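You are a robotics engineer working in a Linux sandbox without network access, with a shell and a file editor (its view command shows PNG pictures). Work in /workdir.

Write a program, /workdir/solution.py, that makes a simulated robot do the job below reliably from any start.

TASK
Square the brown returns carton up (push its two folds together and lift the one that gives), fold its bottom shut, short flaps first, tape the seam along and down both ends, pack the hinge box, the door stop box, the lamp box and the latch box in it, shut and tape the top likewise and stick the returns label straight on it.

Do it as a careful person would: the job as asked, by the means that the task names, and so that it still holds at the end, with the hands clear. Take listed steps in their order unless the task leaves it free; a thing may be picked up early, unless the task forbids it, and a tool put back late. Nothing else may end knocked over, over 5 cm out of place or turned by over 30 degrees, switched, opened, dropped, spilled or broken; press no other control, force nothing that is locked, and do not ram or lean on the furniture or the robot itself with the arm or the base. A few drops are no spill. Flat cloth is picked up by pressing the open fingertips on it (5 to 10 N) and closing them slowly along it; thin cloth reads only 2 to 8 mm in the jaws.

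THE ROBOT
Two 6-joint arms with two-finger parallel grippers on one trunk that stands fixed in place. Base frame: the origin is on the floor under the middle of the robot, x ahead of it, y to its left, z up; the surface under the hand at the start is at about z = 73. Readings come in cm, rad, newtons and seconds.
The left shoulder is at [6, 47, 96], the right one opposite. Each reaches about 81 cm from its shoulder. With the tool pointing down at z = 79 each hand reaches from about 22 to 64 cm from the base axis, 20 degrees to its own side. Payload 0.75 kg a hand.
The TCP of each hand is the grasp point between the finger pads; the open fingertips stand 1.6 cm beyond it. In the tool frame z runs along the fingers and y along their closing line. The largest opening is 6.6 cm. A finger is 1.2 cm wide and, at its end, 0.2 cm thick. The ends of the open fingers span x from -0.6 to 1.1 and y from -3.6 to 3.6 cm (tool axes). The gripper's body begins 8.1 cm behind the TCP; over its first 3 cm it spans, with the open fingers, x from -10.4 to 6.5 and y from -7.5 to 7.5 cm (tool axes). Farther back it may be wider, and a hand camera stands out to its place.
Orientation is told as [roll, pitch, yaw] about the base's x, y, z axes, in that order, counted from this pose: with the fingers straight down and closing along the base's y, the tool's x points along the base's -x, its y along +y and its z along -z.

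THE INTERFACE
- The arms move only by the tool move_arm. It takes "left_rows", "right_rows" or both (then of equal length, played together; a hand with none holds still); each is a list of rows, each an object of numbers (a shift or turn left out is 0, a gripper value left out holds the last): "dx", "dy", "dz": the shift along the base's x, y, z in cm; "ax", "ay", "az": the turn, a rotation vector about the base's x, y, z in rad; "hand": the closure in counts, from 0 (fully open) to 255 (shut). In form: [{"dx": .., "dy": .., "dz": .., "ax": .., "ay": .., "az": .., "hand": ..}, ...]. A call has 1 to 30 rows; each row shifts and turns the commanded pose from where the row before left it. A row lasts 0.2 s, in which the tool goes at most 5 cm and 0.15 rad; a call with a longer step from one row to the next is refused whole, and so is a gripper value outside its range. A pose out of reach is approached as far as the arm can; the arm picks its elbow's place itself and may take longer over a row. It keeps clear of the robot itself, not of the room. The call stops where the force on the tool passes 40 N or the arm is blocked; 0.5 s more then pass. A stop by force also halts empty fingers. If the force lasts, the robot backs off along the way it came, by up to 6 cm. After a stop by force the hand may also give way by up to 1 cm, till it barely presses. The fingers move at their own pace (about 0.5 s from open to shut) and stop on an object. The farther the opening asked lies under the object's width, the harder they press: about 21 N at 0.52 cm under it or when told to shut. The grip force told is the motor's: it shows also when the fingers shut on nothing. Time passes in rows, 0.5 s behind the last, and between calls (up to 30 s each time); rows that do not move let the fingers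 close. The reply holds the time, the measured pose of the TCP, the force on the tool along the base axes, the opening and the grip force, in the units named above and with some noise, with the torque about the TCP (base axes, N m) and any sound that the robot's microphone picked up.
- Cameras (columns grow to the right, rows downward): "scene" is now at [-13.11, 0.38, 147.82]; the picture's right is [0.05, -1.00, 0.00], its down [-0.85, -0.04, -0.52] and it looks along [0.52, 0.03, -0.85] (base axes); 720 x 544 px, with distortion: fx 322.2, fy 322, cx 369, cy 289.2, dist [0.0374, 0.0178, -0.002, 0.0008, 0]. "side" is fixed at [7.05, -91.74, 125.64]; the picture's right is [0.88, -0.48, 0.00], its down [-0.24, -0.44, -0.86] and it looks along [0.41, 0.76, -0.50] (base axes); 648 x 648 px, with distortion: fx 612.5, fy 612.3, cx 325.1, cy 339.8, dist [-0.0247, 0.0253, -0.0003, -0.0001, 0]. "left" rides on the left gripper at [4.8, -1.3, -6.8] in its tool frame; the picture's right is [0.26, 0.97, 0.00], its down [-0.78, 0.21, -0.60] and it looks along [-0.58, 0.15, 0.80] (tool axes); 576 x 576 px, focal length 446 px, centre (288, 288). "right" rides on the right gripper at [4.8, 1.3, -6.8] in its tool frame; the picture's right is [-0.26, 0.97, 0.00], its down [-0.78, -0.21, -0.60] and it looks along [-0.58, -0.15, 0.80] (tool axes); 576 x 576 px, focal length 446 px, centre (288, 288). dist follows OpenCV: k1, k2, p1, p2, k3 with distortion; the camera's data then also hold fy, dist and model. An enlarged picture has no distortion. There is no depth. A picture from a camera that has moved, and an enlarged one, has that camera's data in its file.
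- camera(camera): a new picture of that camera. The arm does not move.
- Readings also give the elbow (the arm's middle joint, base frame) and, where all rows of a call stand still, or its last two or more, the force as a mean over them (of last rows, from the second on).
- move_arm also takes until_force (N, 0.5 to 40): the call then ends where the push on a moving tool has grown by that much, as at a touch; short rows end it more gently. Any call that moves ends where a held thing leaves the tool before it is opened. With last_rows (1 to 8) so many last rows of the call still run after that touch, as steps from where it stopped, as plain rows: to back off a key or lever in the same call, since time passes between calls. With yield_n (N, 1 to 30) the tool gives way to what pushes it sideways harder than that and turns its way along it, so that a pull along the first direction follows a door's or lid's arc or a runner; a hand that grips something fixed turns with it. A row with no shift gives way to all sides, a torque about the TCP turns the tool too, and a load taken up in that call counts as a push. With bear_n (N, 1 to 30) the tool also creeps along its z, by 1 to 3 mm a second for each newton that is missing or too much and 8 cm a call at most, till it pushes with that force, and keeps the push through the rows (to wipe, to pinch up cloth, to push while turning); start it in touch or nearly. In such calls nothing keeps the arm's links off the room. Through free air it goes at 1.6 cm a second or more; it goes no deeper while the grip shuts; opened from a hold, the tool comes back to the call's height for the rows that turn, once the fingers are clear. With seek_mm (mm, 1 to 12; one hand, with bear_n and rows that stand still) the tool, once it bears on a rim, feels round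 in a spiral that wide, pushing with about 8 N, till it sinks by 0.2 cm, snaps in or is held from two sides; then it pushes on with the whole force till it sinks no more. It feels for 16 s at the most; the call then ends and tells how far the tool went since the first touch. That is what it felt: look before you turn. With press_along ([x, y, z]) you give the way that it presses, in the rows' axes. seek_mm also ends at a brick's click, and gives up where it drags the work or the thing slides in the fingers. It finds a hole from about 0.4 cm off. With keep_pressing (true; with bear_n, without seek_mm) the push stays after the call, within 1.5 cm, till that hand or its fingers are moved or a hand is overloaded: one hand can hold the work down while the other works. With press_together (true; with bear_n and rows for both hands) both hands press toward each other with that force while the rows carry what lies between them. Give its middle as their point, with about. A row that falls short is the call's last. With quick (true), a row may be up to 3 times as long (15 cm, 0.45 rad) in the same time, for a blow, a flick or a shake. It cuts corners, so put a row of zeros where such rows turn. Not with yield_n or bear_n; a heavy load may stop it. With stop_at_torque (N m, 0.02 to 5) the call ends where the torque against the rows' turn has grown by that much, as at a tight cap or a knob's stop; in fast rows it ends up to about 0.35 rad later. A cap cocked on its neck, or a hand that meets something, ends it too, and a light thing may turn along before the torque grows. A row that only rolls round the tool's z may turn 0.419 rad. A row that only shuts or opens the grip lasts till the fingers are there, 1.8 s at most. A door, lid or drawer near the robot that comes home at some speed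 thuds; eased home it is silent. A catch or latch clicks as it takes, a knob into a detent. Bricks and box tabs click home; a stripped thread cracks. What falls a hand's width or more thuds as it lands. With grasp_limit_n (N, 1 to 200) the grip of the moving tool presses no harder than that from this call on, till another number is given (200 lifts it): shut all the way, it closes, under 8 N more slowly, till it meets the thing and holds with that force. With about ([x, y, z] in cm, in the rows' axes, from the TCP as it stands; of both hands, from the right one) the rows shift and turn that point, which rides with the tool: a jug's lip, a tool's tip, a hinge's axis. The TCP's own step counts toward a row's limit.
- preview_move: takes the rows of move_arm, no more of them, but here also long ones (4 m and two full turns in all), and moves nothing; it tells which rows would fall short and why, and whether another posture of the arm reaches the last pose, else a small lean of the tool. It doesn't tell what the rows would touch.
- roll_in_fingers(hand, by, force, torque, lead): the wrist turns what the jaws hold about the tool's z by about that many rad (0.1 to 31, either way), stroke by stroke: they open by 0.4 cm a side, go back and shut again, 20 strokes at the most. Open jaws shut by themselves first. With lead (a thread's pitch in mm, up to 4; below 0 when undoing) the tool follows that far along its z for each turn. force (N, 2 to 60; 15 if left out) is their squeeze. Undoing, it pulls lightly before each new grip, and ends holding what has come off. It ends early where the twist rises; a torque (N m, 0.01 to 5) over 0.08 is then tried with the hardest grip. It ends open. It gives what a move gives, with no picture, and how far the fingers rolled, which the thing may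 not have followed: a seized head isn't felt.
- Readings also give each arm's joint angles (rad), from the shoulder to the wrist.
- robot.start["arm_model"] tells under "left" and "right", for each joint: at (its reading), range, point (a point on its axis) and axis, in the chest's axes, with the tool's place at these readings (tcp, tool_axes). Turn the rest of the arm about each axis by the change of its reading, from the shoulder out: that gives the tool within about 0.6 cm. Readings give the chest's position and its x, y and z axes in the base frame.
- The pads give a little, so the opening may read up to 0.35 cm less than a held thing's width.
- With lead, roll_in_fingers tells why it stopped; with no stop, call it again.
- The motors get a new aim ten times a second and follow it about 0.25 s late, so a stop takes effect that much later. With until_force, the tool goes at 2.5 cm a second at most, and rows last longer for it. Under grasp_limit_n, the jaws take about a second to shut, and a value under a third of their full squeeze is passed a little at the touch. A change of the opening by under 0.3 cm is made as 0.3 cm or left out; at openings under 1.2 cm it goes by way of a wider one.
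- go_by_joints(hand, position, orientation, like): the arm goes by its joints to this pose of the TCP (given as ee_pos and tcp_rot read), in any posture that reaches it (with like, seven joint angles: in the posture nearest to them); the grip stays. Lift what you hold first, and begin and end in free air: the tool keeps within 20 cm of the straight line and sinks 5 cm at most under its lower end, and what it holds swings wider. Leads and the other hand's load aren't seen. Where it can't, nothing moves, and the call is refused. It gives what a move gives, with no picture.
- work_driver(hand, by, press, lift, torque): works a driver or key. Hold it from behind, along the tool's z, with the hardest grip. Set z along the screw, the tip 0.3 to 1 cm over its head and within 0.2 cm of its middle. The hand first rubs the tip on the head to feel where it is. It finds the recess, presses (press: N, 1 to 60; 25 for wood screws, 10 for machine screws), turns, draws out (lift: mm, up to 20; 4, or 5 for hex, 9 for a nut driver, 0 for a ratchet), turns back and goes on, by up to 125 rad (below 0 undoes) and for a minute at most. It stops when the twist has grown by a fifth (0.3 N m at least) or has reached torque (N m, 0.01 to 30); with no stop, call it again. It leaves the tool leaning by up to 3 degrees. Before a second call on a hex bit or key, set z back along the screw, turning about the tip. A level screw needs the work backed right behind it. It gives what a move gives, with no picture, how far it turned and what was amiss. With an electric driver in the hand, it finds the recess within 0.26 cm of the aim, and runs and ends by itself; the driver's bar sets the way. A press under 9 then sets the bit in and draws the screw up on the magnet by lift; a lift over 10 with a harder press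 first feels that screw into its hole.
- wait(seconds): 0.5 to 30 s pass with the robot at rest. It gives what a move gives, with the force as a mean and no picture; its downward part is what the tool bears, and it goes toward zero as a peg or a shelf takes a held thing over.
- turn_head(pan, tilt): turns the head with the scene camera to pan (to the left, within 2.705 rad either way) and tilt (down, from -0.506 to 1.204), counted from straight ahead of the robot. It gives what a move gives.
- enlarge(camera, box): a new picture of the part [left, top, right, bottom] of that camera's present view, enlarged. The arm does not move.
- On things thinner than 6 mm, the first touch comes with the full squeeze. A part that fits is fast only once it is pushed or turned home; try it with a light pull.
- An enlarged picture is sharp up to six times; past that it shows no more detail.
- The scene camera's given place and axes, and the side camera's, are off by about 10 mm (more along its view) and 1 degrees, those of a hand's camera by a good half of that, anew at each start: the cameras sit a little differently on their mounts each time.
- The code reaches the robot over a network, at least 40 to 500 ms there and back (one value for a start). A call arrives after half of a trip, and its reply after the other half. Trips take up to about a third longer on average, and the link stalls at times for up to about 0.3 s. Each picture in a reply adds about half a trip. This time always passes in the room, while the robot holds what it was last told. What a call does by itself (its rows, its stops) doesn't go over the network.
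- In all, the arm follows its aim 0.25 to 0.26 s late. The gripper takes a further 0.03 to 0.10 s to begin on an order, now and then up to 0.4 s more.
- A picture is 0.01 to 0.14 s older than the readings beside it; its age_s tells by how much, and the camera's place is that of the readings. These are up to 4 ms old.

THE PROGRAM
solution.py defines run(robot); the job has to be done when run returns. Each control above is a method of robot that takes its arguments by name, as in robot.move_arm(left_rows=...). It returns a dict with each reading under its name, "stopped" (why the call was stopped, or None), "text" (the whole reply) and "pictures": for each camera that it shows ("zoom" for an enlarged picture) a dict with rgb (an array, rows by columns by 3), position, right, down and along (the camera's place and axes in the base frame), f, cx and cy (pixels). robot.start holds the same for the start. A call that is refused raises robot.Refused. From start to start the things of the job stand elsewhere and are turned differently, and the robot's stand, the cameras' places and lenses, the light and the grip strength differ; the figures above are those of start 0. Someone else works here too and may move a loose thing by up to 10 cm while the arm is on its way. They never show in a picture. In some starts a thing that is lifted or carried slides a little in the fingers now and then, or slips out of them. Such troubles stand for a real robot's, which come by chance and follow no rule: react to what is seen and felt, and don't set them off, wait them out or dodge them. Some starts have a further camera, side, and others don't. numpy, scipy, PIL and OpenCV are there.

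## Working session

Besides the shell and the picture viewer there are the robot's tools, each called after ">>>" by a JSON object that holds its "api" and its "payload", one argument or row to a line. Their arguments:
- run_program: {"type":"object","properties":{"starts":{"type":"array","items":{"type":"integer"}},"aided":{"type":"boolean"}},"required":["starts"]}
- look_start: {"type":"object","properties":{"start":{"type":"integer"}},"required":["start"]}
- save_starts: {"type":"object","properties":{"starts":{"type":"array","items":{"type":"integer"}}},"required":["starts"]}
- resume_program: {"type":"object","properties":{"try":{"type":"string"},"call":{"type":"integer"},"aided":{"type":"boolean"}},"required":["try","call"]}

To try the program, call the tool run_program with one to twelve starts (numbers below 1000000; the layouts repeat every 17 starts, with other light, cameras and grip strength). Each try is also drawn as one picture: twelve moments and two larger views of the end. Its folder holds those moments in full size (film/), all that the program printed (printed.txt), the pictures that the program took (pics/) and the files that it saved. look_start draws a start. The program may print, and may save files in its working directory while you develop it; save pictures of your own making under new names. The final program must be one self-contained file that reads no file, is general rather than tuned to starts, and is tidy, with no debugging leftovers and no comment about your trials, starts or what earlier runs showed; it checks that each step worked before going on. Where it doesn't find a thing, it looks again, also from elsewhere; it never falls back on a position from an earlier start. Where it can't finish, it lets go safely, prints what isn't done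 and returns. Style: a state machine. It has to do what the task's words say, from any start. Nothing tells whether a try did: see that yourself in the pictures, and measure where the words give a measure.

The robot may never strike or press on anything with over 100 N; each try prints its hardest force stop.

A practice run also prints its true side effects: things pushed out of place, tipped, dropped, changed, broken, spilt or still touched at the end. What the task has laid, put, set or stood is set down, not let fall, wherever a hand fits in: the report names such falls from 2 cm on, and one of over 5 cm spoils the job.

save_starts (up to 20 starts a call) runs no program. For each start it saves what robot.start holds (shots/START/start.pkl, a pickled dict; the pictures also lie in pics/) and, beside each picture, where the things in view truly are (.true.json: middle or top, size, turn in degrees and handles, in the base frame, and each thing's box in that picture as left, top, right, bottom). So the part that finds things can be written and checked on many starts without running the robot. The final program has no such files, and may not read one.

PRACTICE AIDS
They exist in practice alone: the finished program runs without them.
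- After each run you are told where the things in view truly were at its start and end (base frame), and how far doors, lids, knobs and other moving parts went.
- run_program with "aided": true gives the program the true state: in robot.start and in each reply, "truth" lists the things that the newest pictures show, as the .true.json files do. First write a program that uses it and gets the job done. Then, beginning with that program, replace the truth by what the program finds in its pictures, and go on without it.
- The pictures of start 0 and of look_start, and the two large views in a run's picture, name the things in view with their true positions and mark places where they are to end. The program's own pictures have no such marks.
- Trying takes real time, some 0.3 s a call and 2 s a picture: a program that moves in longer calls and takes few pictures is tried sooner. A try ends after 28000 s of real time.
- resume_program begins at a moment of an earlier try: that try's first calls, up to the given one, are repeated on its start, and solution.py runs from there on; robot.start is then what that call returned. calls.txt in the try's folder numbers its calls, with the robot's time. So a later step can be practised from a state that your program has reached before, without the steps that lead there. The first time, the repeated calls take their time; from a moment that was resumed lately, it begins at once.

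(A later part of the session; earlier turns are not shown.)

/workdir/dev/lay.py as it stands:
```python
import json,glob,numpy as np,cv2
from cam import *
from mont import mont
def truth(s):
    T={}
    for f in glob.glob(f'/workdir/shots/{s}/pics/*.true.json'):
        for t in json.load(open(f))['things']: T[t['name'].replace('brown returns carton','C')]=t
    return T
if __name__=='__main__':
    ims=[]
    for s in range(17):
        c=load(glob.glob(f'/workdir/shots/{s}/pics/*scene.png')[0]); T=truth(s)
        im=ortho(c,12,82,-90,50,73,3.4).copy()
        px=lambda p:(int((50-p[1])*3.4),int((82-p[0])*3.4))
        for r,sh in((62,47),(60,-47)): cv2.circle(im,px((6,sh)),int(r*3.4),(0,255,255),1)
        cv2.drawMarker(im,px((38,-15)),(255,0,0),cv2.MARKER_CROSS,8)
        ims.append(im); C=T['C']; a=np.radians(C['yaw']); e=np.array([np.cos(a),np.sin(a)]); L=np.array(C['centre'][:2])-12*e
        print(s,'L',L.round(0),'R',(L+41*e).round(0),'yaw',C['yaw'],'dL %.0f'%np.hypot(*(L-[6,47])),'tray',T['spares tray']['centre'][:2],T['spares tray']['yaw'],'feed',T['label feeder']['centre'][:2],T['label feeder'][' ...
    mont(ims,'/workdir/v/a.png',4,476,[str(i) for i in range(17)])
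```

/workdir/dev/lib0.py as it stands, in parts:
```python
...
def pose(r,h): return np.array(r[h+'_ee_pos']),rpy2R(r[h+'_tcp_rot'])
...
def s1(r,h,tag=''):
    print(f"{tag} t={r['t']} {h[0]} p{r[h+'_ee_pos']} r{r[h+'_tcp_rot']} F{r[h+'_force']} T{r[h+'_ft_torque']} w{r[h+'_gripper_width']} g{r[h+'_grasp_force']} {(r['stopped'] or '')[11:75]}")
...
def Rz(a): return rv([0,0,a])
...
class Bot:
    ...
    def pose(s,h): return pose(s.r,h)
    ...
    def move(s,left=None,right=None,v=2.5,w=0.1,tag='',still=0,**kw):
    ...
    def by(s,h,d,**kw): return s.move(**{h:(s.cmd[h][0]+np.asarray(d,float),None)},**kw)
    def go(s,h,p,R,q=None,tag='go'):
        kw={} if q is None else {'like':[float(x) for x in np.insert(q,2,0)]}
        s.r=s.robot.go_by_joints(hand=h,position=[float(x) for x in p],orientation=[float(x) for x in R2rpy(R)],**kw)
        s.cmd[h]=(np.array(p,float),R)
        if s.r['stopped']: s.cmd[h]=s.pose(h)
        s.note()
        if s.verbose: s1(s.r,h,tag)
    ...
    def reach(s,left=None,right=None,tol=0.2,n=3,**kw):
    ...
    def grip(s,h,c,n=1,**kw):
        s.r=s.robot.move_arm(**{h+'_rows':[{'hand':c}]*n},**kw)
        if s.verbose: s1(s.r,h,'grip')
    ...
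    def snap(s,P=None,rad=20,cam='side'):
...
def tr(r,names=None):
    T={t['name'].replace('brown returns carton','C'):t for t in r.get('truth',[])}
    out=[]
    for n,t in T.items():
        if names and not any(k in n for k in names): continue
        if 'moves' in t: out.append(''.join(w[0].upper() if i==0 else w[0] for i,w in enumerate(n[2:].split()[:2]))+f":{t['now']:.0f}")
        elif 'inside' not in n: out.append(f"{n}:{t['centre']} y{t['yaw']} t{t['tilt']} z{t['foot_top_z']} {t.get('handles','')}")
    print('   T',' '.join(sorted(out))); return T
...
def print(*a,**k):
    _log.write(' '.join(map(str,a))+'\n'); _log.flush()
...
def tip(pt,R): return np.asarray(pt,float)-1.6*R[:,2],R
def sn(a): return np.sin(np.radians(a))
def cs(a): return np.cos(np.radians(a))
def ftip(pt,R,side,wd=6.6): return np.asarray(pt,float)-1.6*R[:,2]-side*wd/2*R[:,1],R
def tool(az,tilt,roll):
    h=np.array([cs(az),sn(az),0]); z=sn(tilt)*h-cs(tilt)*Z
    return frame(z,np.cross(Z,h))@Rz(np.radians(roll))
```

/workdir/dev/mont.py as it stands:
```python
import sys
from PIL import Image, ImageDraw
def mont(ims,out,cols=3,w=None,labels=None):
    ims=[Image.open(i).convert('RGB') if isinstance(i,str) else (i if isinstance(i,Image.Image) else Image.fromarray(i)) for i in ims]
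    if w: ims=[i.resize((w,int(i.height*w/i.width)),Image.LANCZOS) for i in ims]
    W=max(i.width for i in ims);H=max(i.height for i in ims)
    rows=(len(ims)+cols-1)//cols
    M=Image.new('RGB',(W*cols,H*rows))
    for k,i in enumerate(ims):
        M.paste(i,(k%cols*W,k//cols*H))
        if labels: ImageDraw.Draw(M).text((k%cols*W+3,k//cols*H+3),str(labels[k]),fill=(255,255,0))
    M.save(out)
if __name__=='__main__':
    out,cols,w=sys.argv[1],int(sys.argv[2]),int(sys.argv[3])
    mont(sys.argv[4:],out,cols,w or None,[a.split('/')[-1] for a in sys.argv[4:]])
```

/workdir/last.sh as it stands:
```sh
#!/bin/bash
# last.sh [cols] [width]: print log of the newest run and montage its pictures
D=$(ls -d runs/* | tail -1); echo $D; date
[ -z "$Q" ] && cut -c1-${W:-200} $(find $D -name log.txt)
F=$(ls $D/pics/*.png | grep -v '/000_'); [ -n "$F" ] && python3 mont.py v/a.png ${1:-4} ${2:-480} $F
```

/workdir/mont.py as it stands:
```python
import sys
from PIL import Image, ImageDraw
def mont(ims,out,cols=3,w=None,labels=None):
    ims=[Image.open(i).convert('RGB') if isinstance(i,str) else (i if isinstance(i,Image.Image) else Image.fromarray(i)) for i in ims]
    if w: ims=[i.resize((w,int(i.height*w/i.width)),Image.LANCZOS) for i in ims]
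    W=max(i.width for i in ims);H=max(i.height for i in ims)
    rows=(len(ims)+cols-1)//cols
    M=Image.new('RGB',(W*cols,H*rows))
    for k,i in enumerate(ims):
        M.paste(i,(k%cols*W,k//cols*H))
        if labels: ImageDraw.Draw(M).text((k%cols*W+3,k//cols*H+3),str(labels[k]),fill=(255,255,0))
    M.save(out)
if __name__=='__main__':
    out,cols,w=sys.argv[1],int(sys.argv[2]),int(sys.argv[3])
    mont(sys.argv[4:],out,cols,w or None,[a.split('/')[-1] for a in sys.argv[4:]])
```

View /workdir/v/a.png

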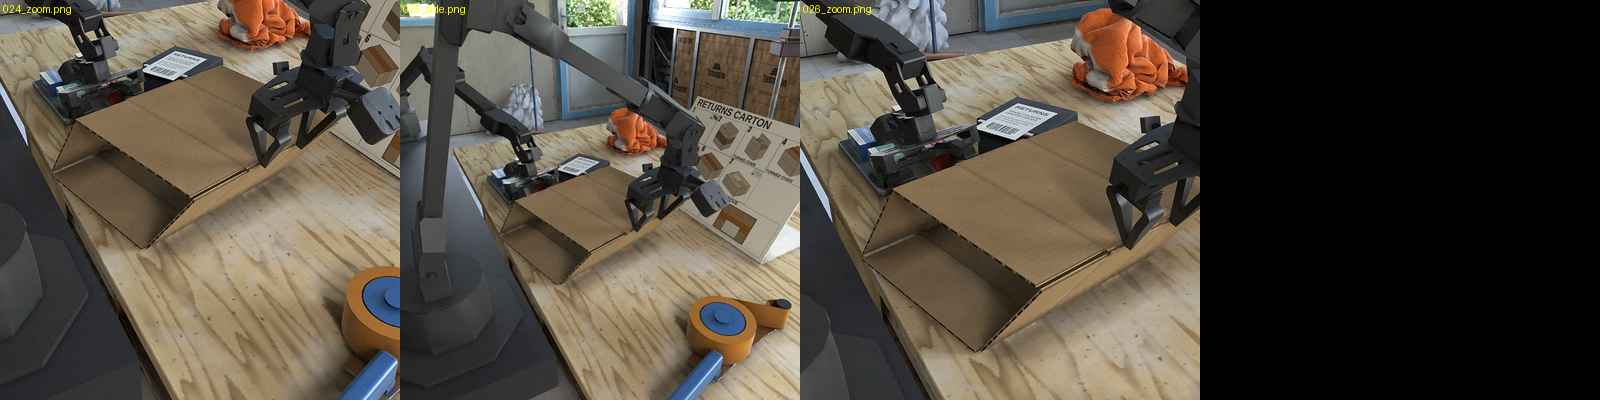

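```bash
cd /workdir && sed -i "s/,'feed',T\['label feeder'\].*$/,'lab',T.get('returns label',{}).get('centre'),T.get('returns label',{}).get('yaw'))/" dev/lay.py && python3 dev/lay.py
```

```text
0 L [ 35. -10.] R [ 45. -50.] yaw -76.0 dL 64 tray [34.9, 11.3] -87.0 lab [50.4, 1.5, 80.5] -61.0
1 L [39. -2.] R [ 36. -42.] yaw -93.0 dL 58 tray [34.8, 13.2] 83.0 lab [50.9, 8.3, 80.5] -104.0
2 L [38.  3.] R [ 36. -38.] yaw -93.0 dL 55 tray [34.4, 15.0] 3.0 lab [52.4, 18.9, 80.5] -77.0
3 L [ 47. -10.] R [ 47. -51.] yaw -90.0 dL 70 tray [38.4, 13.8] -71.0 lab [56.9, 5.7, 80.5] -90.0
4 L [49. -3.] R [ 38. -42.] yaw -106.0 dL 66 tray [34.3, 15.1] 8.0 lab [52.4, 7.9, 80.5] -78.0
5 L [47. -9.] R [ 47. -50.] yaw -90.0 dL 69 tray [40.4, 14.9] 12.0 lab [59.0, 9.5, 80.5] -65.0
6 L [44. -0.] R [ 44. -42.] yaw -90.0 dL 61 tray [38.7, 13.5] -89.0 lab [58.1, 14.8, 80.5] -124.0
7 L [ 43. -13.] R [ 51. -53.] yaw -78.0 dL 70 tray [37.4, 13.0] 96.0 lab [51.8, 9.9, 80.5] -83.0
8 L [37.  7.] R [ 41. -34.] yaw -84.0 dL 51 tray [34.3, 26.3] 79.0 lab [55.6, 23.1, 80.5] -115.0Traceback (most recent call last):
  File "/workdir/dev/lay.py", line 17, in <module>
    ims.append(im); C=T['C']; a=np.radians(C['yaw']); e=np.array([np.cos(a),np.sin(a)]); L=np.array(C['centre'][:2])-12*e
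                      ~^^^^^
KeyError: 'C'
```

View /workdir/v/a.png

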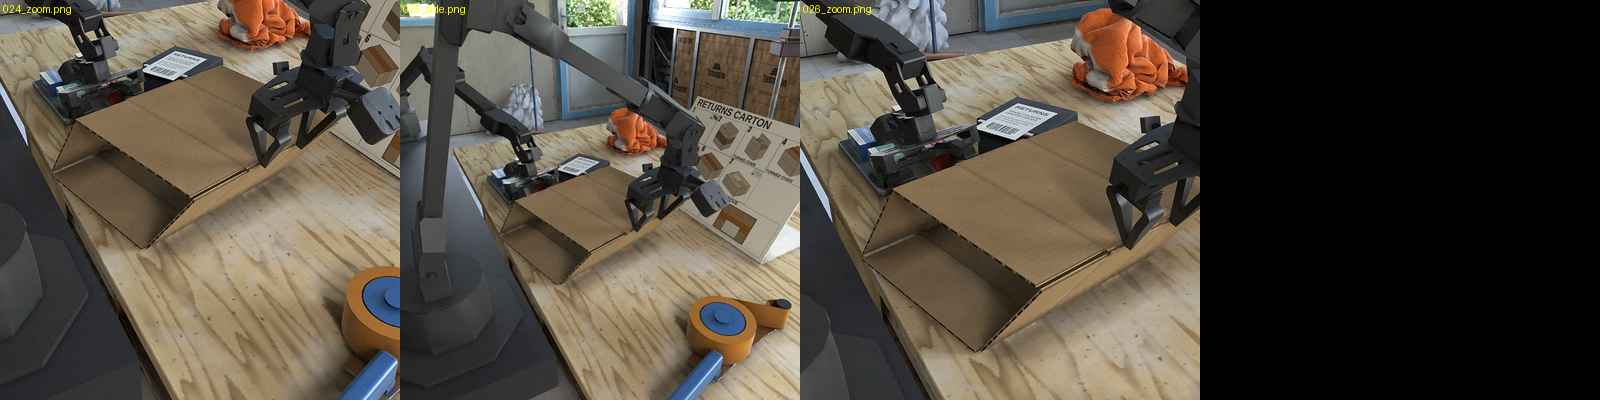

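```bash
cd /workdir && sed -i "s/ims.append(im); C=T\['C'\];/ims.append(im); C=T.get('C',dict(yaw=0,centre=[0,0]));/; s/T\['spares tray'\]\['centre'\]\[:2\],T\['spares tray'\]\['yaw'\]/T.get('spares tray',{}).get('centre'),T.get('spares tray',{}).get('yaw')/" dev/lay.py && python3 dev/lay.py | tail -8
```

```text
9 L [-12.   0.] R [29.  0.] yaw 0 dL 50 tray [34.7, 14.7, 73.6] -69.0 lab [52.4, 22.3, 80.5] -114.0
10 L [48. -1.] R [ 43. -42.] yaw -96.0 dL 64 tray [36.6, 13.9, 73.6] 117.0 lab [54.8, 13.7, 80.5] -86.0
11 L [ 36. -15.] R [ 53. -52.] yaw -65.0 dL 69 tray [33.0, 10.9, 73.6] 85.0 lab [49.1, 4.7, 80.5] -69.0
12 L [47. -5.] R [ 43. -46.] yaw -96.0 dL 66 tray [35.3, 10.3, 73.6] -99.0 lab [54.4, 10.2, 80.5] -107.0
13 L [54. -4.] R [ 42. -44.] yaw -107.0 dL 70 tray [39.9, 21.4, 73.6] 90.0 lab [57.8, 10.4, 80.5] -75.0
14 L [42.  0.] R [ 42. -41.] yaw -90.0 dL 59 tray [36.4, 18.5, 73.6] -95.0 lab [51.9, 15.7, 80.5] -90.0
15 L [45. -3.] R [ 45. -44.] yaw -90.0 dL 63 tray [38.7, 19.2, 73.6] 75.0 lab [58.4, 6.0, 80.5] -90.0
16 L [41.  0.] R [ 51. -39.] yaw -76.0 dL 58 tray [40.3, 29.2, 73.6] -175.0 lab [58.5, 22.5, 80.5] -106.0
```

View /workdir/v/a.png

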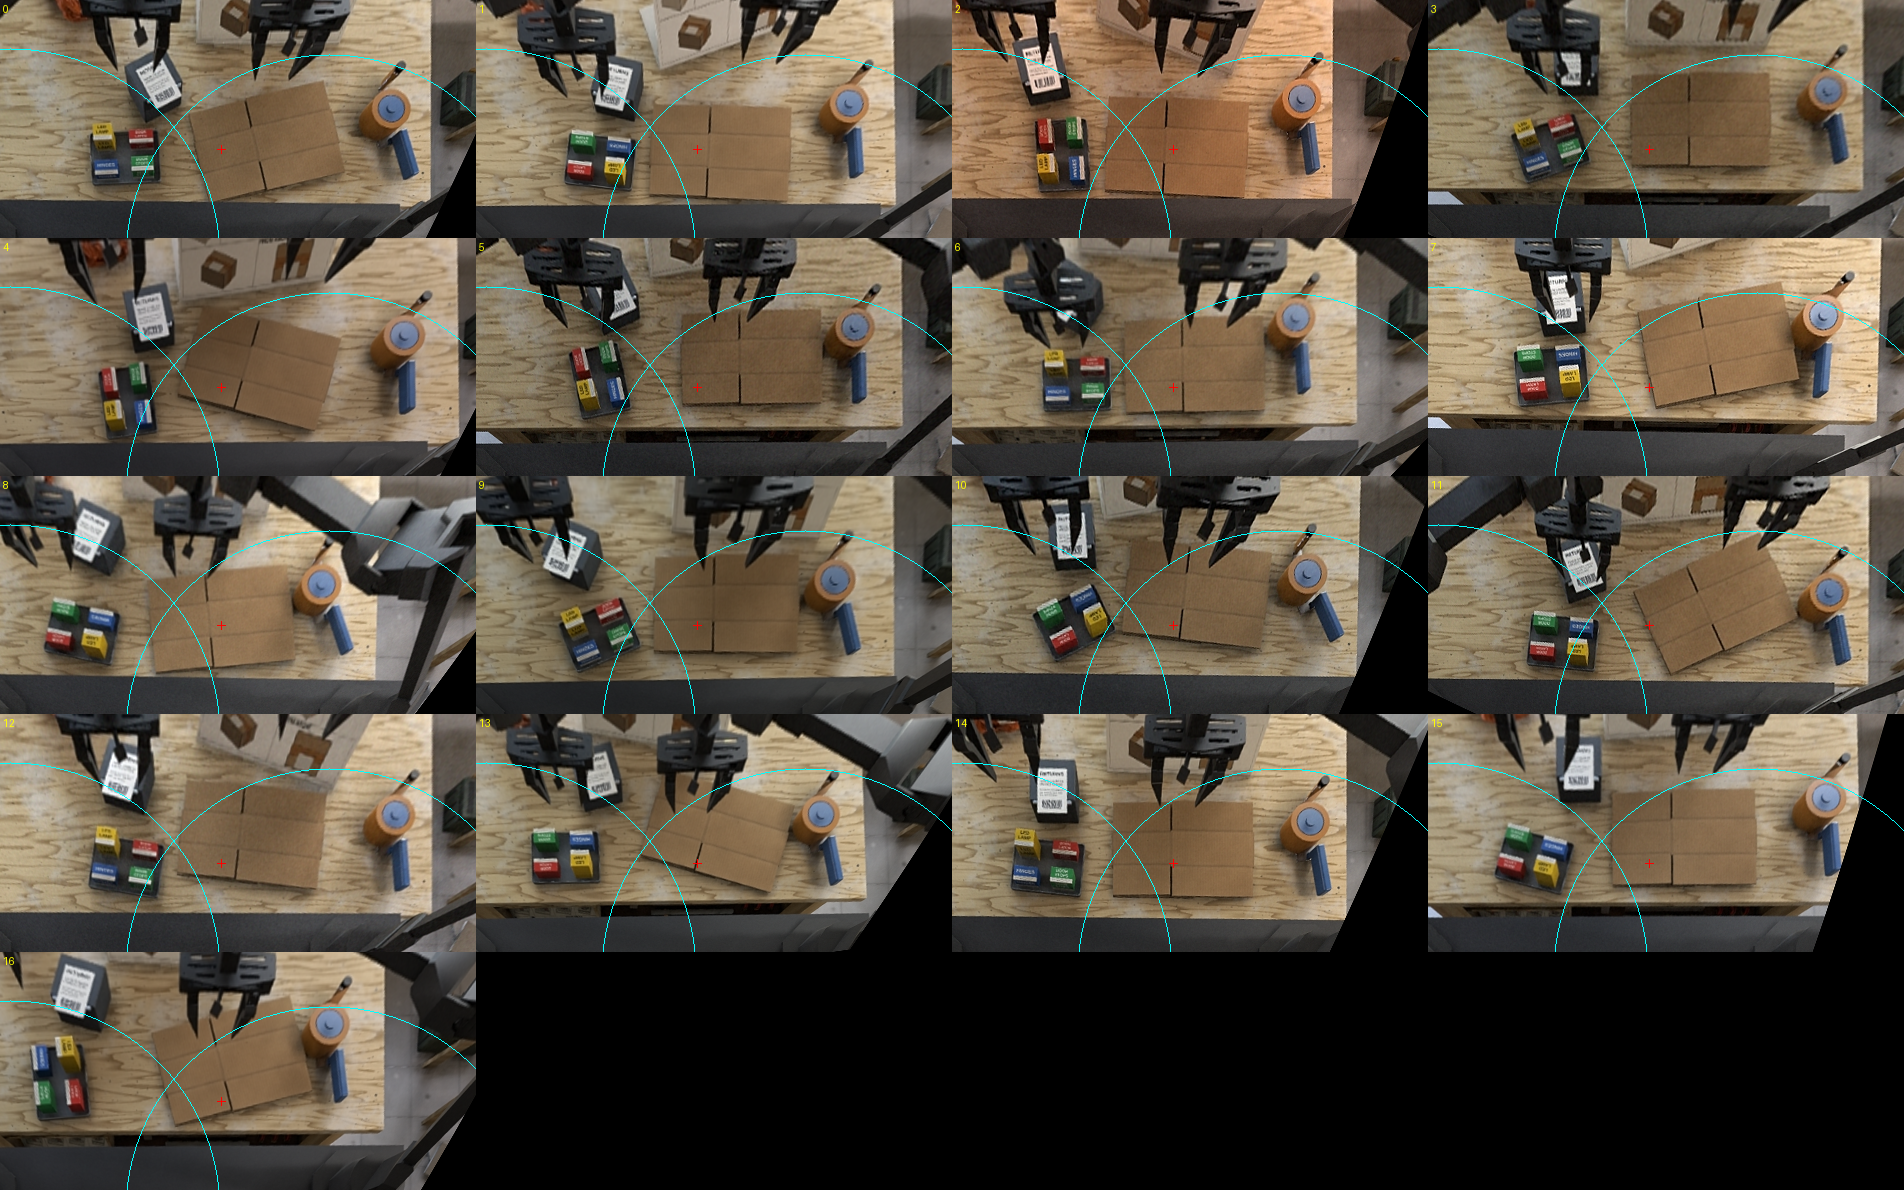

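```bash
cd /workdir
cat > dev/e1.py <<'EOF'
def cart(T):
    C=np.array(T['C']['centre']); C[2]=73; e=Rz(np.radians(T['C']['yaw']))@X
    return C,e,np.cross(Z,e),T['C']['yaw']
def run(robot):
    b=Bot(robot)
    C,e,n,az=cart(tr(robot.start,['xx'])); L=C-12*e; A=C+12*e
    RL=tool(az,20,180); RR=tool(az+180,15,180)
    b.go('left',*tip(L-2*e+12*Z,RL)); b.go('right',*tip(A+19*e+12*Z,RR))
    b.reach(left=tip(L-1.0*e+2*Z,RL),right=tip(A+18.6*e+2*Z,RR))
    b.move(left=(b.cmd['left'][0]-2.8*Z,None),right=(b.cmd['right'][0]-1.9*Z,None),v=0.5)
    b.by('right',-3.8*e,v=0.3); s1(b.r,'left')
    p0=b.cmd['right'][0]
    arc=lambda a:(p0-16.6*(1-cs(a))*e-0.2*e+16.4*sn(a)*Z,None)
    b.move(right=[arc(a) for a in np.linspace(0,12,4)[1:]],v=0.6); tr(b.r,['wall'])
    b.move(right=[arc(a) for a in np.linspace(12,64,10)[1:]],v=1); tr(b.snap(C+8*e,30),['wall'])
    b.move(right=[(arc(a)[0]+(64-a)/20*e,None) for a in np.linspace(64,10,8)[1:]],v=1.5)
    b.move(left=(b.cmd['left'][0]-2*e+25*Z,None),right=(b.cmd['right'][0]+3*e+20*Z,None))
    T=tr(b.snap(C+8*e,30),['C']); C,e,n,az=cart(T)
    R=tool(az+90,58,90); E=C+8.5*e-13.55*n
    lo=lambda pt:ftip(pt,R,-np.sign(R[2,1]))
    b.go('right',*lo(E-1*n+14*Z))
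    b.reach(right=lo(E-1.5*n+3*Z)); b.reach(right=lo(E+2.5*n+1.8*Z),v=1)
    tr(b.snap(E+5*Z,16),['C'])
    b.by('right',1.2*Z); b.grip('right',255)
    tr(b.snap(E+5*Z,16),['C'])
    p1=b.cmd['right'][0]; p2=np.array([42,p1[1],101.])
    for f in(0.33,0.66,1):
        b.move(right=(p1+(p2-p1)*[f,f,np.sin(f*1.3)/np.sin(1.3)],tool(az+90,58*(1-f),90)),v=1.5,w=0.06); tr(b.snap(C+14*Z,28),['C'])
EOF
cat dev/lib0.py dev/e1.py > solution.py
```

```text
(no output)
```

>>> {"api": "run_program", "payload": {
  "starts": [15],
  "aided": true
}}

```text
start 15: the program ran to its end; ended at 57 s after 33 calls; force stops 0; side effects: none; picture: runs/015_start15/film.png
truly, at the start (base frame, cm): brown returns carton middle [45.1, -15.0, 73.2], turned -90.0 degrees; hinge box middle [41.2, 13.1, 74.9], turned 75.0 degrees; brown returns carton inside top [40.6, -15.0, 81.8], turned -90.0 degrees; door stop box middle [43.9, 23.0, 75.4], turned 75.0 degrees; lamp box middle [33.7, 15.2, 76.3], turned 75.0 degrees; latch box middle [36.2, 25.1, 75.1], turned 75.0 degrees; returns label middle [58.4, 6.0, 80.5], turned -90.0 degrees; brown returns carton left bottom flap middle [36.1, -11.5, 73.9], turned to 0.0 degrees (shut 90.0, open 0.0); brown returns carton front bottom flap middle [35.7, -15.0, 73.2], turned to 0.0 degrees (shut 90.0, open 0.0); brown returns carton left wall middle [45.0, -11.5, 73.9], turned to 2.0 degrees (shut 90.0, open 0.0); brown returns carton back bottom flap middle [35.7, -32.0, 74.2], turned to 0.0 degrees (shut 90.0, open 0.0); brown returns carton back wall middle [45.1, -32.0, 74.2], turned to 178.0 degrees (shut 90.0, open 0.0); brown returns carton left top flap middle [54.0, -11.4, 73.9], turned to 0.0 degrees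 (shut 90.0, open 0.0); brown returns carton front top flap middle [54.4, -14.9, 73.2], turned to 0.0 degrees (shut 90.0, open 0.0); brown returns carton back top flap middle [54.5, -31.9, 74.2], turned to 0.0 degrees (shut 90.0, open 0.0); spares tray middle [38.7, 19.2, 73.6], turned 75.0 degrees
truly, at the end (base frame, cm): brown returns carton middle [45.0, -14.2, 73.2], turned -89.0 degrees; hinge box middle [41.2, 13.1, 74.9], turned 75.0 degrees; brown returns carton inside top [40.6, -14.3, 81.9], turned -89.0 degrees; door stop box middle [43.9, 23.0, 75.4], turned 75.0 degrees; lamp box middle [33.7, 15.2, 76.3], turned 75.0 degrees; latch box middle [36.2, 25.1, 75.1], turned 75.0 degrees; returns label middle [58.4, 6.0, 80.5], turned -90.0 degrees; label feeder middle [61.0, 6.0, 76.7], turned -90.0 degrees; brown returns carton left wall middle [44.9, -10.7, 73.9], turned to 2.0 degrees (shut 90.0, open 0.0); brown returns carton back bottom flap middle [36.0, -31.4, 74.1], turned to 0.2 degrees (shut 90.0, open 0.0); brown returns carton left top flap middle [53.9, -10.5, 73.8], turned to 0.3 degrees (shut 90.0, open 0.0); brown returns carton back wall middle [45.4, -31.2, 74.2], turned to 178.0 degrees (shut 90.0, open 0.0); brown returns carton front bottom flap middle [35.6, -14.4, 73.2], turned to -0.0 degrees (shut 90.0, open 0.0); brown returns carton left bottom flap middle [36.0, -10.9, 73.8], turned to 0.3 degrees (shut 90.0, open 0.0); brown returns carton front top flap middle [54.4, -14.0, 73.2], turned to -0.0 degrees (shut 90.0, open 0.0); brown returns carton back top flap middle [54.8, -31.0, 74.1], turned to 0.2 degrees (shut 90.0, open 0.0)
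truly, parts that move: brown returns carton left bottom flap turns from 90 (shut) to 0 (open) degrees: 0 at the start, 0 to 0.3 on the way, 0.3 at the end; brown returns carton front bottom flap turns from 90 (shut) to 0 (open) degrees: 0 at the start, 0 to 0 on the way, -0 at the end; brown returns carton left wall turns from 90 (shut) to 0 (open) degrees: 2 at the start, 2 to 2 on the way, 2 at the end; brown returns carton back bottom flap turns from 90 (shut) to 0 (open) degrees: 0 at the start, 0 to 0.2 on the way, 0.2 at the end; brown returns carton back wall turns from 90 (shut) to 0 (open) degrees: 178 at the start, 178 to 178 on the way, 178 at the end; brown returns carton left top flap turns from 90 (shut) to 0 (open) degrees: 0 at the start, 0 to 0.3 on the way, 0.3 at the end; brown returns carton front top flap turns from 90 (shut) to 0 (open) degrees: 0 at the start, 0 to 0 on the way, -0 at the end; brown returns carton back top flap turns from 90 (shut) to 0 (open) degrees: 0 at the start, 0 to 0.2 on the way, 0.2 at the end
```

```bash
cd /workdir && W=150 ./last.sh 4 400
```

```text
runs/015_start15
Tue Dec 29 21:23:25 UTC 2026
   T 
go t=2.0 l p[44.5, -0.12, 85.27] r[0.019, 0.321, 1.565] F[-6.9, 7.9, 0.0] T[0.09, 0.0, -0.11] w6.59 g0.1 
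go t=4.0 r p[44.77, -46.31, 85.5] r[-0.026, 0.264, -1.564] F[7.5, 0.0, -2.4] T[-0.03, 0.06, 0.12] w6.59 g0.1 
 reach2 [ 0.12 -0.13 -0.04] t=9.3 l p[45.22, -1.58, 76.46] r[0.018, 0.326, 1.577] F[-7.7, 8.1, 1.7] T[-0.12, -0.06, -0.04] w6.59 g0.2 
 reach2 [-0.08  0.13 -0.01] t=9.3 r p[45.02, -45.88, 76.54] r[-0.035, 0.264, -1.58] F[-2.7, 0.9, -2.6] T[0.01, -0.09, 0.01] w6.59 g0.1 
 t=11.5 l p[45.24, -1.61, 75.12] r[0.019, 0.326, 1.573] F[-7.8, 11.4, 16.4] T[0.41, 0.77, -0.43] w6.59 g0.2 
 t=11.5 r p[45.36, -45.92, 75.33] r[-0.023, 0.26, -1.581] F[-5.9, 0.8, 2.8] T[-0.01, 0.09, -0.06] w6.59 g0.0 
 t=15.0 r p[45.83, -44.05, 75.3] r[-0.007, 0.25, -1.592] F[2.7, -8.2, 0.2] T[-0.04, 0.02, 0.29] w6.59 g0.0 
 t=15.0 l p[46.69, -0.95, 75.18] r[0.002, 0.339, 1.591] F[-6.3, 12.5, 13.6] T[0.16, 0.47, -0.26] w6.59 g0.0 
 t=17.1 r p[45.53, -43.99, 77.84] r[-0.025, 0.246, -1.6] F[2.3, -9.3, -4.6] T[-0.04, -0.1, 0.26] w6.59 g0.0 
   T Bw:178 Lw:2
 t=21.1 r p[46.91, -42.58, 87.71] r[-0.002, 0.202, -1.653] F[1.5, 0.7, 2.1] T[0.0, 0.07, 0.0] w6.59 g0.1 row 16 (right hand): the arm was blocked (han
    ! ['stops so far: 1']
   T Bw:178 Lw:2
 t=26.2 r p[45.96, -44.4, 78.82] r[0.007, 0.204, -1.646] F[1.4, 1.1, 2.3] T[-0.01, 0.07, -0.04] w6.59 g0.0 
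    ! ['stops so far: 1']
 t=29.2 l p[46.75, 0.29, 96.69] r[0.007, 0.33, 1.586] F[-1.9, 1.3, 0.0] T[0.06, 0.0, -0.03] w6.59 g0.1 
 t=29.2 r p[45.72, -46.9, 95.77] r[-0.026, 0.208, -1.644] F[-0.4, 1.1, -4.2] T[0.01, -0.08, 0.1] w6.59 g0.2 
    ! ['left hand out of reach, approached as far as the arm can: row 10 (row 10: the arm is stretched; short by 1.2 cm and 0.0 rad)', 'stops so far: 
   T Bb:0 Bt:0 Bw:178 C:[45.0, -14.2, 73.2] y-89.0 t0 z[73.0, 73.4]  Ft:-0 Lb:0 Lt:0 Lw:2
go t=33.4 r p[31.03, -23.04, 90.09] r[1.002, -0.005, -1.559] F[2.2, 3.5, -3.3] T[0.12, 0.07, 0.07] w6.59 g0.2 
 reach2 [-0.05  0.1  -0.22] t=38.8 r p[30.44, -22.85, 79.43] r[1.002, -0.019, -1.555] F[0.6, 0.3, -6.5] T[0.07, -0.15, -0.02] w6.59 g0.1 
 reach2 [0.11 0.05 0.08] t=44.1 r p[34.6, -22.83, 78.53] r[0.997, -0.018, -1.553] F[-0.4, 1.1, -5.3] T[0.06, -0.11, -0.03] w6.59 g0.1 
   T Bb:0 Bt:0 Bw:178 C:[45.0, -14.2, 73.2] y-89.0 t0 z[73.0, 73.4]  Fb:-0 Ft:-0 Lb:0 Lt:0 Lw:2
 t=45.9 r p[34.74, -22.54, 79.85] r[1.0, -0.012, -1.553] F[1.5, 3.6, -5.5] T[0.06, -0.09, -0.02] w6.59 g0.1 
    ! ['stops so far: 1']
grip t=47.4 r p[34.69, -22.62, 79.87] r[0.997, -0.015, -1.553] F[0.8, 2.2, -5.7] T[0.07, -0.07, -0.02] w0.0 g26.0 
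   T Bb:0 Bt:0 Bw:178 C:[45.0, -14.2, 73.2] y-89.0 t0 z[73.0, 73.4]  Fb:-0 Ft:-0 Lb:0 Lt:0 Lw:2
 t=50.4 r p[36.7, -22.8, 88.11] r[0.658, -0.026, -1.55] F[-0.8, -0.9, -4.3] T[0.08, 0.01, 0.04] w0.0 g25.9 
    ! ['stops so far: 1']
   T Bb:0 Bt:0 Bw:178 C:[45.0, -14.2, 73.2] y-89.0 t0 z[73.0, 73.4]  Fb:-0 Ft:-0 Lb:0 Lt:0 Lw:2
 t=53.2 r p[39.02, -22.66, 95.78] r[0.33, -0.012, -1.552] F[-4.4, -3.2, -1.8] T[0.04, -0.04, 0.0] w0.0 g25.9 
    ! ['stops so far: 1']
   T Bb:0 Bt:0 Bw:178 C:[45.0, -14.2, 73.2] y-89.0 t0 z[73.0, 73.4]  Fb:-0 Ft:-0 Lb:0 Lt:0 Lw:2
 t=55.7 r p[40.71, -22.56, 98.73] r[0.101, -0.021, -1.553] F[-5.8, -3.7, -2.1] T[0.03, -0.02, -0.05] w0.0 g25.8 
    ! ['right hand out of reach, approached as far as the arm can: row 5 (row 5: joint 4 at its end (1 is at the shoulder); short by 0.8 cm and 0.07 r
   T Bb:0 Bt:0 Bw:178 C:[45.0, -14.2, 73.2] y-89.0 t0 z[73.0, 73.4]  Fb:-0 Ft:-0 Lb:0 Lt:0 Lw:2
```

View /workdir/v/a.png

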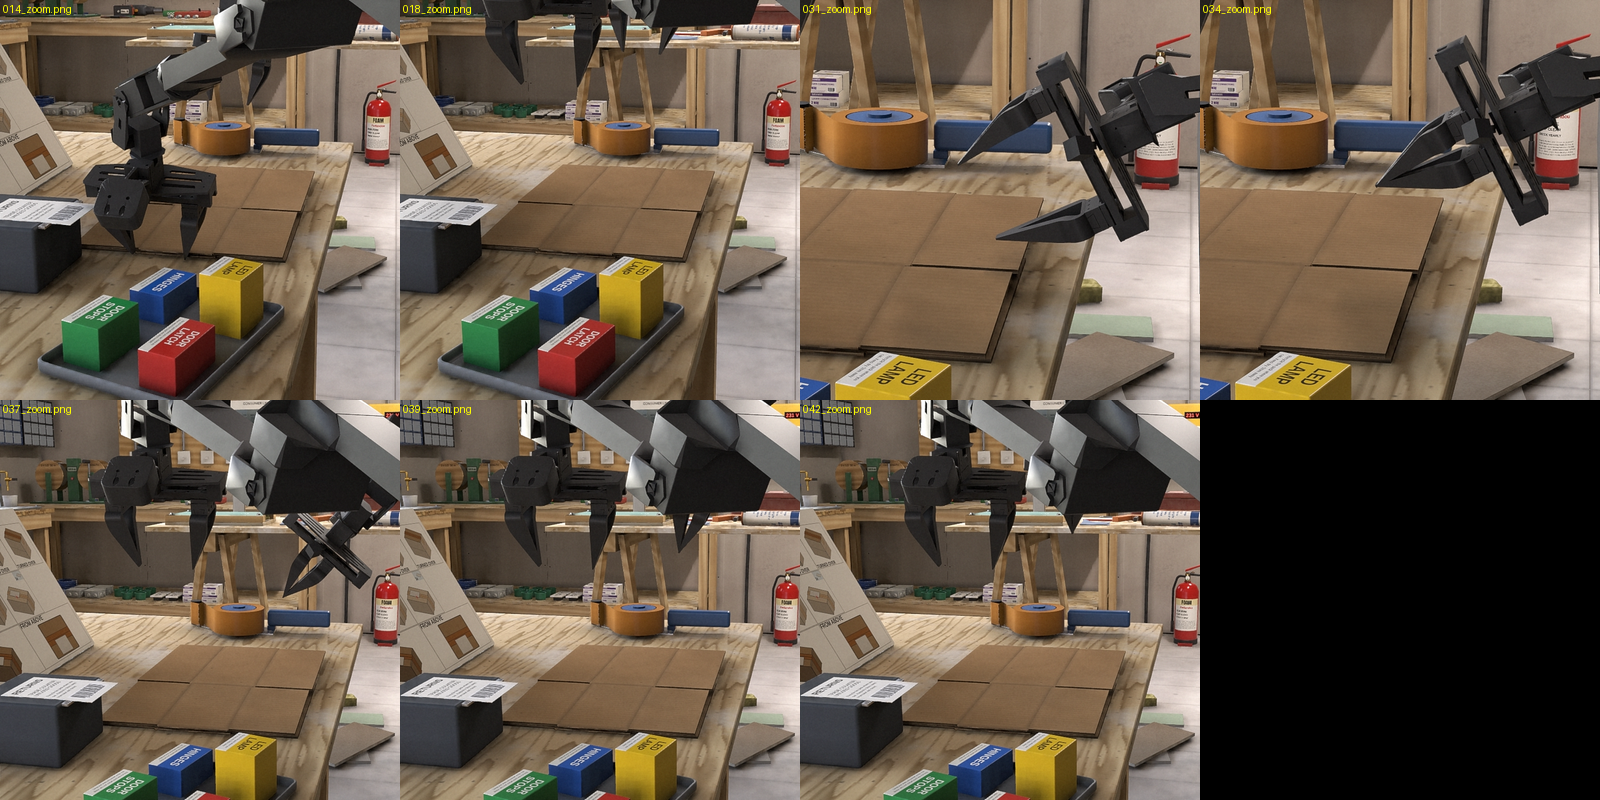

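```bash
cd /workdir && cat >> dev/lib0.py <<'EOF'
def cart(T):
    C=np.array(T['C']['centre']); C[2]=73; e=Rz(np.radians(T['C']['yaw']))@X
    return C,e,np.cross(Z,e),T['C']['yaw']
def tru(r): return {t['name'].replace('brown returns carton','C'):t for t in r.get('truth',[])}
def ang(r):
    T=tru(r)
    for k in('C left wall','C right wall'):
        if k in T: return T[k]['now']
    return 180-T['C back wall']['now'] if 'C back wall' in T else None
def bye(robot): robot.turn_head(pan=2.5,tilt=-0.4)
EOF
cat > dev/e1.py <<'EOF'
def run(robot):
    b=Bot(robot); b.verbose=False
    C,e,n,az=cart(tru(robot.start)); L=C-12*e; A=C+12*e
    RL=tool(az,24,180); RR=tool(az+180,11,180)
    b.grip('left',255)
    b.go('left',*tip(L-2*e+12*Z,RL)); b.go('right',*tip(A+19*e+12*Z,RR))
    b.reach(left=tip(L-1.2*e+2*Z,RL),right=tip(A+18.6*e+2*Z,RR))
    b.move(left=(b.cmd['left'][0]-2.8*Z,None),right=(b.cmd['right'][0]-2.2*Z,None),v=0.5)
    def rep(tag):
        F=np.array([e,n,Z]); T=tru(b.r)
        print(tag,'th',ang(b.r),'tilt',T.get('C',{}).get('tilt'),'L',F@(b.pose('left')[0]+1.6*RL[:,2]-L),F@b.r['left_force'],'R',F@(b.pose('right')[0]+1.6*RR[:,2]-A-17*e),F@b.r['right_force'],(b.r['stopped'] or '')[:40])
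    rep('down')
    b.by('right',-3*e,v=0.4); rep('push')
    for i in range(5):
        b.move(right=(b.cmd['right'][0]-0.6*e,None),left=(b.cmd['left'][0]+0.3*e,None),v=0.3); rep('push')
        if np.array(b.r['right_force'])@e>17 or ang(b.r)>5: break
    p0=b.cmd['right'][0]
    arc=lambda a:(p0-17*(1-cs(a))*e+17*sn(a)*Z,None)
    for a in(3,6,9,12,16,20):
        b.move(right=arc(a),v=0.3); rep('lift')
    b.snap(A+17*e+3*Z,8,'scene'); bye(robot)
EOF
cat dev/lib0.py dev/e1.py > solution.py
cat > logs.sh <<'EOF'
#!/bin/bash
# logs.sh N: logs of the newest N runs
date
for D in $(ls -d runs/* | tail -${1:-1}); do echo "== $D"; cut -c1-${W:-200} $D/log.txt; done
EOF
chmod +x logs.sh
```

```text
(no output)
```

>>> {"api": "run_program", "payload": {
  "starts": [15,14],
  "aided": true
}}

```text
start 15: the program ran to its end; ended at 31 s after 19 calls; force stops 0; side effects: returns carton right is still touched; returns carton back is still touched; returns carton left is still touched; picture: runs/016_start15/film.png
truly, at the start (base frame, cm): brown returns carton middle [45.1, -15.0, 73.2], turned -90.0 degrees; hinge box middle [41.2, 13.1, 74.9], turned 75.0 degrees; brown returns carton inside top [40.6, -15.0, 81.8], turned -90.0 degrees; door stop box middle [43.9, 23.0, 75.4], turned 75.0 degrees; lamp box middle [33.7, 15.2, 76.3], turned 75.0 degrees; latch box middle [36.2, 25.1, 75.1], turned 75.0 degrees; returns label middle [58.4, 6.0, 80.5], turned -90.0 degrees; brown returns carton left bottom flap middle [36.1, -11.5, 73.9], turned to 0.0 degrees (shut 90.0, open 0.0); brown returns carton front bottom flap middle [35.7, -15.0, 73.2], turned to 0.0 degrees (shut 90.0, open 0.0); brown returns carton left wall middle [45.0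, -11.5, 73.9], turned to 2.0 degrees (shut 90.0, open 0.0); brown returns carton back bottom flap middle [35.7, -32.0, 74.2], turned to 0.0 degrees (shut 90.0, open 0.0); brown returns carton back wall middle [45.1, -32.0, 74.2], turned to 178.0 degrees (shut 90.0, open 0.0); brown returns carton left top flap middle [54.0, -11.4, 73.9], turned to 0.0 degrees (shut 90.0, open 0.0); brown returns carton front top flap middle [54.4, -14.9, 73.2], turned to 0.0 degrees (shut 90.0, open 0.0); brown returns carton back top flap middle [54.5, -31.9, 74.2], turned to 0.0 degrees (shut 90.0, open 0.0); spares tray middle [38.7, 19.2, 73.6], turned 75.0 degrees
truly, at the end (base frame, cm): brown returns carton middle [45.4, -14.6, 74.5], turned -91.0 degrees; hinge box middle [41.2, 13.1, 74.9], turned 75.0 degrees; brown returns carton inside top [40.9, -13.7, 83.1], turned -91.0 degrees; door stop box middle [43.9, 23.0, 75.4], turned 75.0 degrees; lamp box middle [33.7, 15.2, 76.3], turned 75.0 degrees; latch box middle [36.2, 25.1, 75.1], turned 75.0 degrees; returns label middle [58.4, 6.0, 80.5], turned -90.0 degrees; brown returns carton left wall middle [45.4, -11.1, 74.8], turned to 2.0 degrees (shut 90.0, open 0.0); brown returns carton left bottom flap middle [36.4, -10.9, 74.8], turned to 0.0 degrees (shut 90.0, open 0.0); brown returns carton back wall middle [45.1, -31.4, 77.2], turned to 178.0 degrees (shut 90.0, open 0.0); brown returns carton left top flap middle [54.4, -11.2, 74.8], turned to 0.0 degrees (shut 90.0, open 0.0); brown returns carton back bottom flap middle [35.7, -31.3, 77.2], turned to 0.0 degrees (shut 90.0, open 0.0); brown returns carton front bottom flap middle [36.0, -14.5, 74.5], turned to 0.0 degrees (shut 90.0, open 0.0); brown returns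 carton back top flap middle [54.5, -31.6, 77.2], turned to 0.0 degrees (shut 90.0, open 0.0); brown returns carton front top flap middle [54.7, -14.8, 74.5], turned to 0.0 degrees (shut 90.0, open 0.0); blue tape gun middle [48.5, -61.1, 75.9], turned 3.0 degrees
truly, parts that move: brown returns carton left bottom flap turns from 90 (shut) to 0 (open) degrees: 0 at the start, 0 to 0 on the way, 0 at the end; brown returns carton front bottom flap turns from 90 (shut) to 0 (open) degrees: 0 at the start, 0 to 0 on the way, 0 at the end; brown returns carton left wall turns from 90 (shut) to 0 (open) degrees: 2 at the start, 2 to 2 on the way, 2 at the end; brown returns carton back bottom flap turns from 90 (shut) to 0 (open) degrees: 0 at the start, 0 to 0 on the way, 0 at the end; brown returns carton back wall turns from 90 (shut) to 0 (open) degrees: 178 at the start, 178 to 178 on the way, 178 at the end; brown returns carton left top flap turns from 90 (shut) to 0 (open) degrees: 0 at the start, 0 to 0 on the way, 0 at the end; brown returns carton front top flap turns from 90 (shut) to 0 (open) degrees: 0 at the start, 0 to 0 on the way, 0 at the end; brown returns carton back top flap turns from 90 (shut) to 0 (open) degrees: 0 at the start, 0 to 0 on the way, 0 at the end

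start 14: the program ran to its end; ended at 23 s after 18 calls; force stops 0; side effects: returns carton is still touched; returns carton right is still touched; returns carton left is still touched; picture: runs/016_start14/film.png
truly, at the start (base frame, cm): brown returns carton middle [42.0, -11.8, 73.2], turned -90.0 degrees; hinge box middle [32.9, 24.1, 74.9], turned -95.0 degrees; brown returns carton inside top [37.5, -11.8, 81.8], turned -90.0 degrees; door stop box middle [31.9, 13.9, 75.4], turned -95.0 degrees; lamp box middle [40.7, 23.3, 76.3], turned -95.0 degrees; latch box middle [39.9, 13.1, 75.1], turned -95.0 degrees; returns label middle [51.9, 15.7, 80.5], turned -90.0 degrees; brown returns carton left bottom flap middle [33.0, -8.3, 73.9], turned to 0.0 degrees (shut 90.0, open 0.0); brown returns carton front bottom flap middle [32.6, -11.8, 73.2], turned to 0.0 degrees (shut 90.0, open 0.0); brown returns carton left wall middle [42.0, -8.3, 73.9], turned to 2.0 degrees (shut 90.0, open 0.0); brown returns carton back bottom flap middle [32.6, -28.8, 74.2], turned to 0.0 degrees (shut 90.0, open 0.0); brown returns carton back wall middle [42.0, -28.8, 74.2], turned to 178.0 degrees (shut 90.0, open 0.0); brown returns carton left top flap middle [51.0, -8.3, 73.9], turned to 0.0 degrees (shut 90.0, open 0.0); brown returns carton front top flap middle [51.4, -11.8, 73.2], turned to 0.0 degrees (shut 90.0, open 0.0); brown returns carton right bottom flap middle [33.0, -32.3, 73.5], turned to -0.0 degrees (shut 90.0, open 0.0); spares tray middle [36.4, 18.5, 73.6], turned -95.0 degrees
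truly, at the end (base frame, cm): brown returns carton middle [44.5, -11.6, 74.5], turned -96.0 degrees; hinge box middle [32.9, 24.1, 74.9], turned -95.0 degrees; brown returns carton inside top [40.3, -10.2, 83.1], turned -96.0 degrees; door stop box middle [31.9, 13.9, 75.4], turned -95.0 degrees; lamp box middle [40.7, 23.3, 76.3], turned -95.0 degrees; latch box middle [39.9, 13.1, 75.1], turned -95.0 degrees; returns label middle [51.9, 15.7, 80.5], turned -90.0 degrees; brown returns carton right wall middle [42.4, -31.8, 76.8], turned to 2.0 degrees (shut 90.0, open 0.0); brown returns carton left wall middle [44.9, -8.0, 74.8], turned to 2.0 degrees (shut 90.0, open 0.0); brown returns carton left bottom flap middle [36.0, -7.1, 74.9], turned to 0.0 degrees (shut 90.0, open 0.0); brown returns carton right top flap middle [51.4, -32.8, 76.8], turned to 0.3 degrees (shut 90.0, open 0.0); brown returns carton back wall middle [42.8, -28.3, 77.2], turned to 178.0 degrees (shut 90.0, open 0.0); brown returns carton right bottom flap middle [33.5, -30.9, 76.9], turned to -0.0 degrees (shut 90.0, open 0.0); blue tape gun middle [43.5, -55.8, 75.9], turned 10.0 degrees; brown returns carton front bottom flap middle [35.2, -10.6, 74.6], turned to 0.0 degrees (shut 90.0, open 0.0); brown returns carton left top flap middle [53.9, -9.0, 74.7], turned to -0.0 degrees (shut 90.0, open 0.0)
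truly, parts that move: brown returns carton left bottom flap turns from 90 (shut) to 0 (open) degrees: 0 at the start, 0 to 0 on the way, 0 at the end; brown returns carton front bottom flap turns from 90 (shut) to 0 (open) degrees: 0 at the start, 0 to 0 on the way, 0 at the end; brown returns carton left wall turns from 90 (shut) to 0 (open) degrees: 2 at the start, 2 to 2 on the way, 2 at the end; brown returns carton back bottom flap turns from 90 (shut) to 0 (open) degrees: 0 at the start, 0 to 0 on the way, 0 at the end; brown returns carton back wall turns from 90 (shut) to 0 (open) degrees: 178 at the start, 178 to 178 on the way, 178 at the end; brown returns carton left top flap turns from 90 (shut) to 0 (open) degrees: 0 at the start, 0 to 0 on the way, -0 at the end; brown returns carton front top flap turns from 90 (shut) to 0 (open) degrees: 0 at the start, 0 to 0 on the way, 0 at the end; brown returns carton right bottom flap turns from 90 (shut) to 0 (open) degrees: -0 at the start, -0 to -0 on the way, -0 at the end
```

```bash
cd /workdir && ./logs.sh 2
```

```text
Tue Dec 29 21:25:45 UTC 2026
== runs/016_start14
down th 2.0 tilt 0 L [-1.19  0.02 -0.31] [-9.3 -7.6  8. ] R [ 1.67 -0.16  0.03] [ 2.5 -4.6 15.2] 
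push th 2.0 tilt 0 L [-1.17  0.05 -0.32] [-9.1 -6.2  7.9] R [ 1.41 -0.04  0.05] [ 16.6 -10.7  24.5] 
push th 2.0 tilt 0 L [-0.88  0.28 -0.32] [-7.8 -6.1  5.8] R [1.26 0.02 0.08] [ 19.  -11.5  21.3] 
lift th 2.0 tilt 0 L [-1.2   0.53 -0.3 ] [-11.3  -6.4   9.9] R [ 0.8  -0.06  0.11] [13.8 -3.9  1.5] 
lift th 2.0 tilt 1 L [-1.3   0.65 -0.29] [-10.9  -5.7  10.4] R [ 0.7  -0.39  0.32] [13.   0.7 -5.2] 
lift th 2.0 tilt 1 L [-1.33  0.69 -0.29] [-10.8  -5.    9.9] R [ 0.65 -0.36  1.22] [14.4  0.5 -5. ] 
lift th 2.0 tilt 3 L [-1.37  0.75 -0.32] [-10.9  -5.3   9.9] R [ 0.56 -0.39  2.03] [14.3 -0.  -3.9] 
lift th 2.0 tilt 4 L [-1.42  0.8  -0.32] [-11.3  -5.3  10.7] R [ 0.45 -0.4   3.3 ] [14.8 -1.2 -4.3] 
lift th 2.0 tilt 6 L [-1.47  0.86 -0.28] [-11.5  -4.4  10.1] R [ 0.28 -0.33  4.34] [15.2  0.8 -2.9] 
== runs/016_start15
down th 2.0 tilt 0 L [-1.07  0.12  0.67] [-18.6 -14.7  18.4] R [1.56 0.01 0.3 ] [ -1.  -11.3  17.9] 
push th 2.0 tilt 0 L [-1.06  0.15  0.66] [-16.6 -12.1  18.8] R [ 1.78 -0.02  0.28] [ 16.5 -10.1  24.1] 
push th 2.0 tilt 0 L [-0.93  0.26  0.66] [-18.3 -13.5  18. ] R [ 1.83 -0.02  0.28] [ 19.1 -11.5  27.6] 
lift th 2.0 tilt 0 L [-1.    0.46  0.68] [-15.5 -10.7  16.4] R [0.37 0.19 0.33] [10.7 -3.2  3.8] 
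lift th 2.0 tilt 0 L [-1.01  0.5   0.68] [-14.6  -9.8  15.7] R [ 0.35 -0.06  0.54] [11.5  0.5 -4.6] 
lift th 2.0 tilt 2 L [-0.95  0.53  0.69] [-14.3  -9.9  16.4] R [0.35 0.03 1.47] [11.8  2.7 -5.3] 
lift th 2.0 tilt 3 L [-0.95  0.56  0.69] [-14.4  -8.5  17. ] R [ 0.29 -0.    2.27] [11.5  1.  -4.9] 
lift th 2.0 tilt 4 L [-0.96  0.58  0.69] [-14.   -8.4  15.1] R [ 0.23 -0.09  3.49] [12.4 -0.4 -2.9] 
lift th 2.0 tilt 6 L [-0.98  0.62  0.69] [-12.6  -8.   14.2] R [ 0.11 -0.19  4.56] [14.  -2.5 -3.2] 
```

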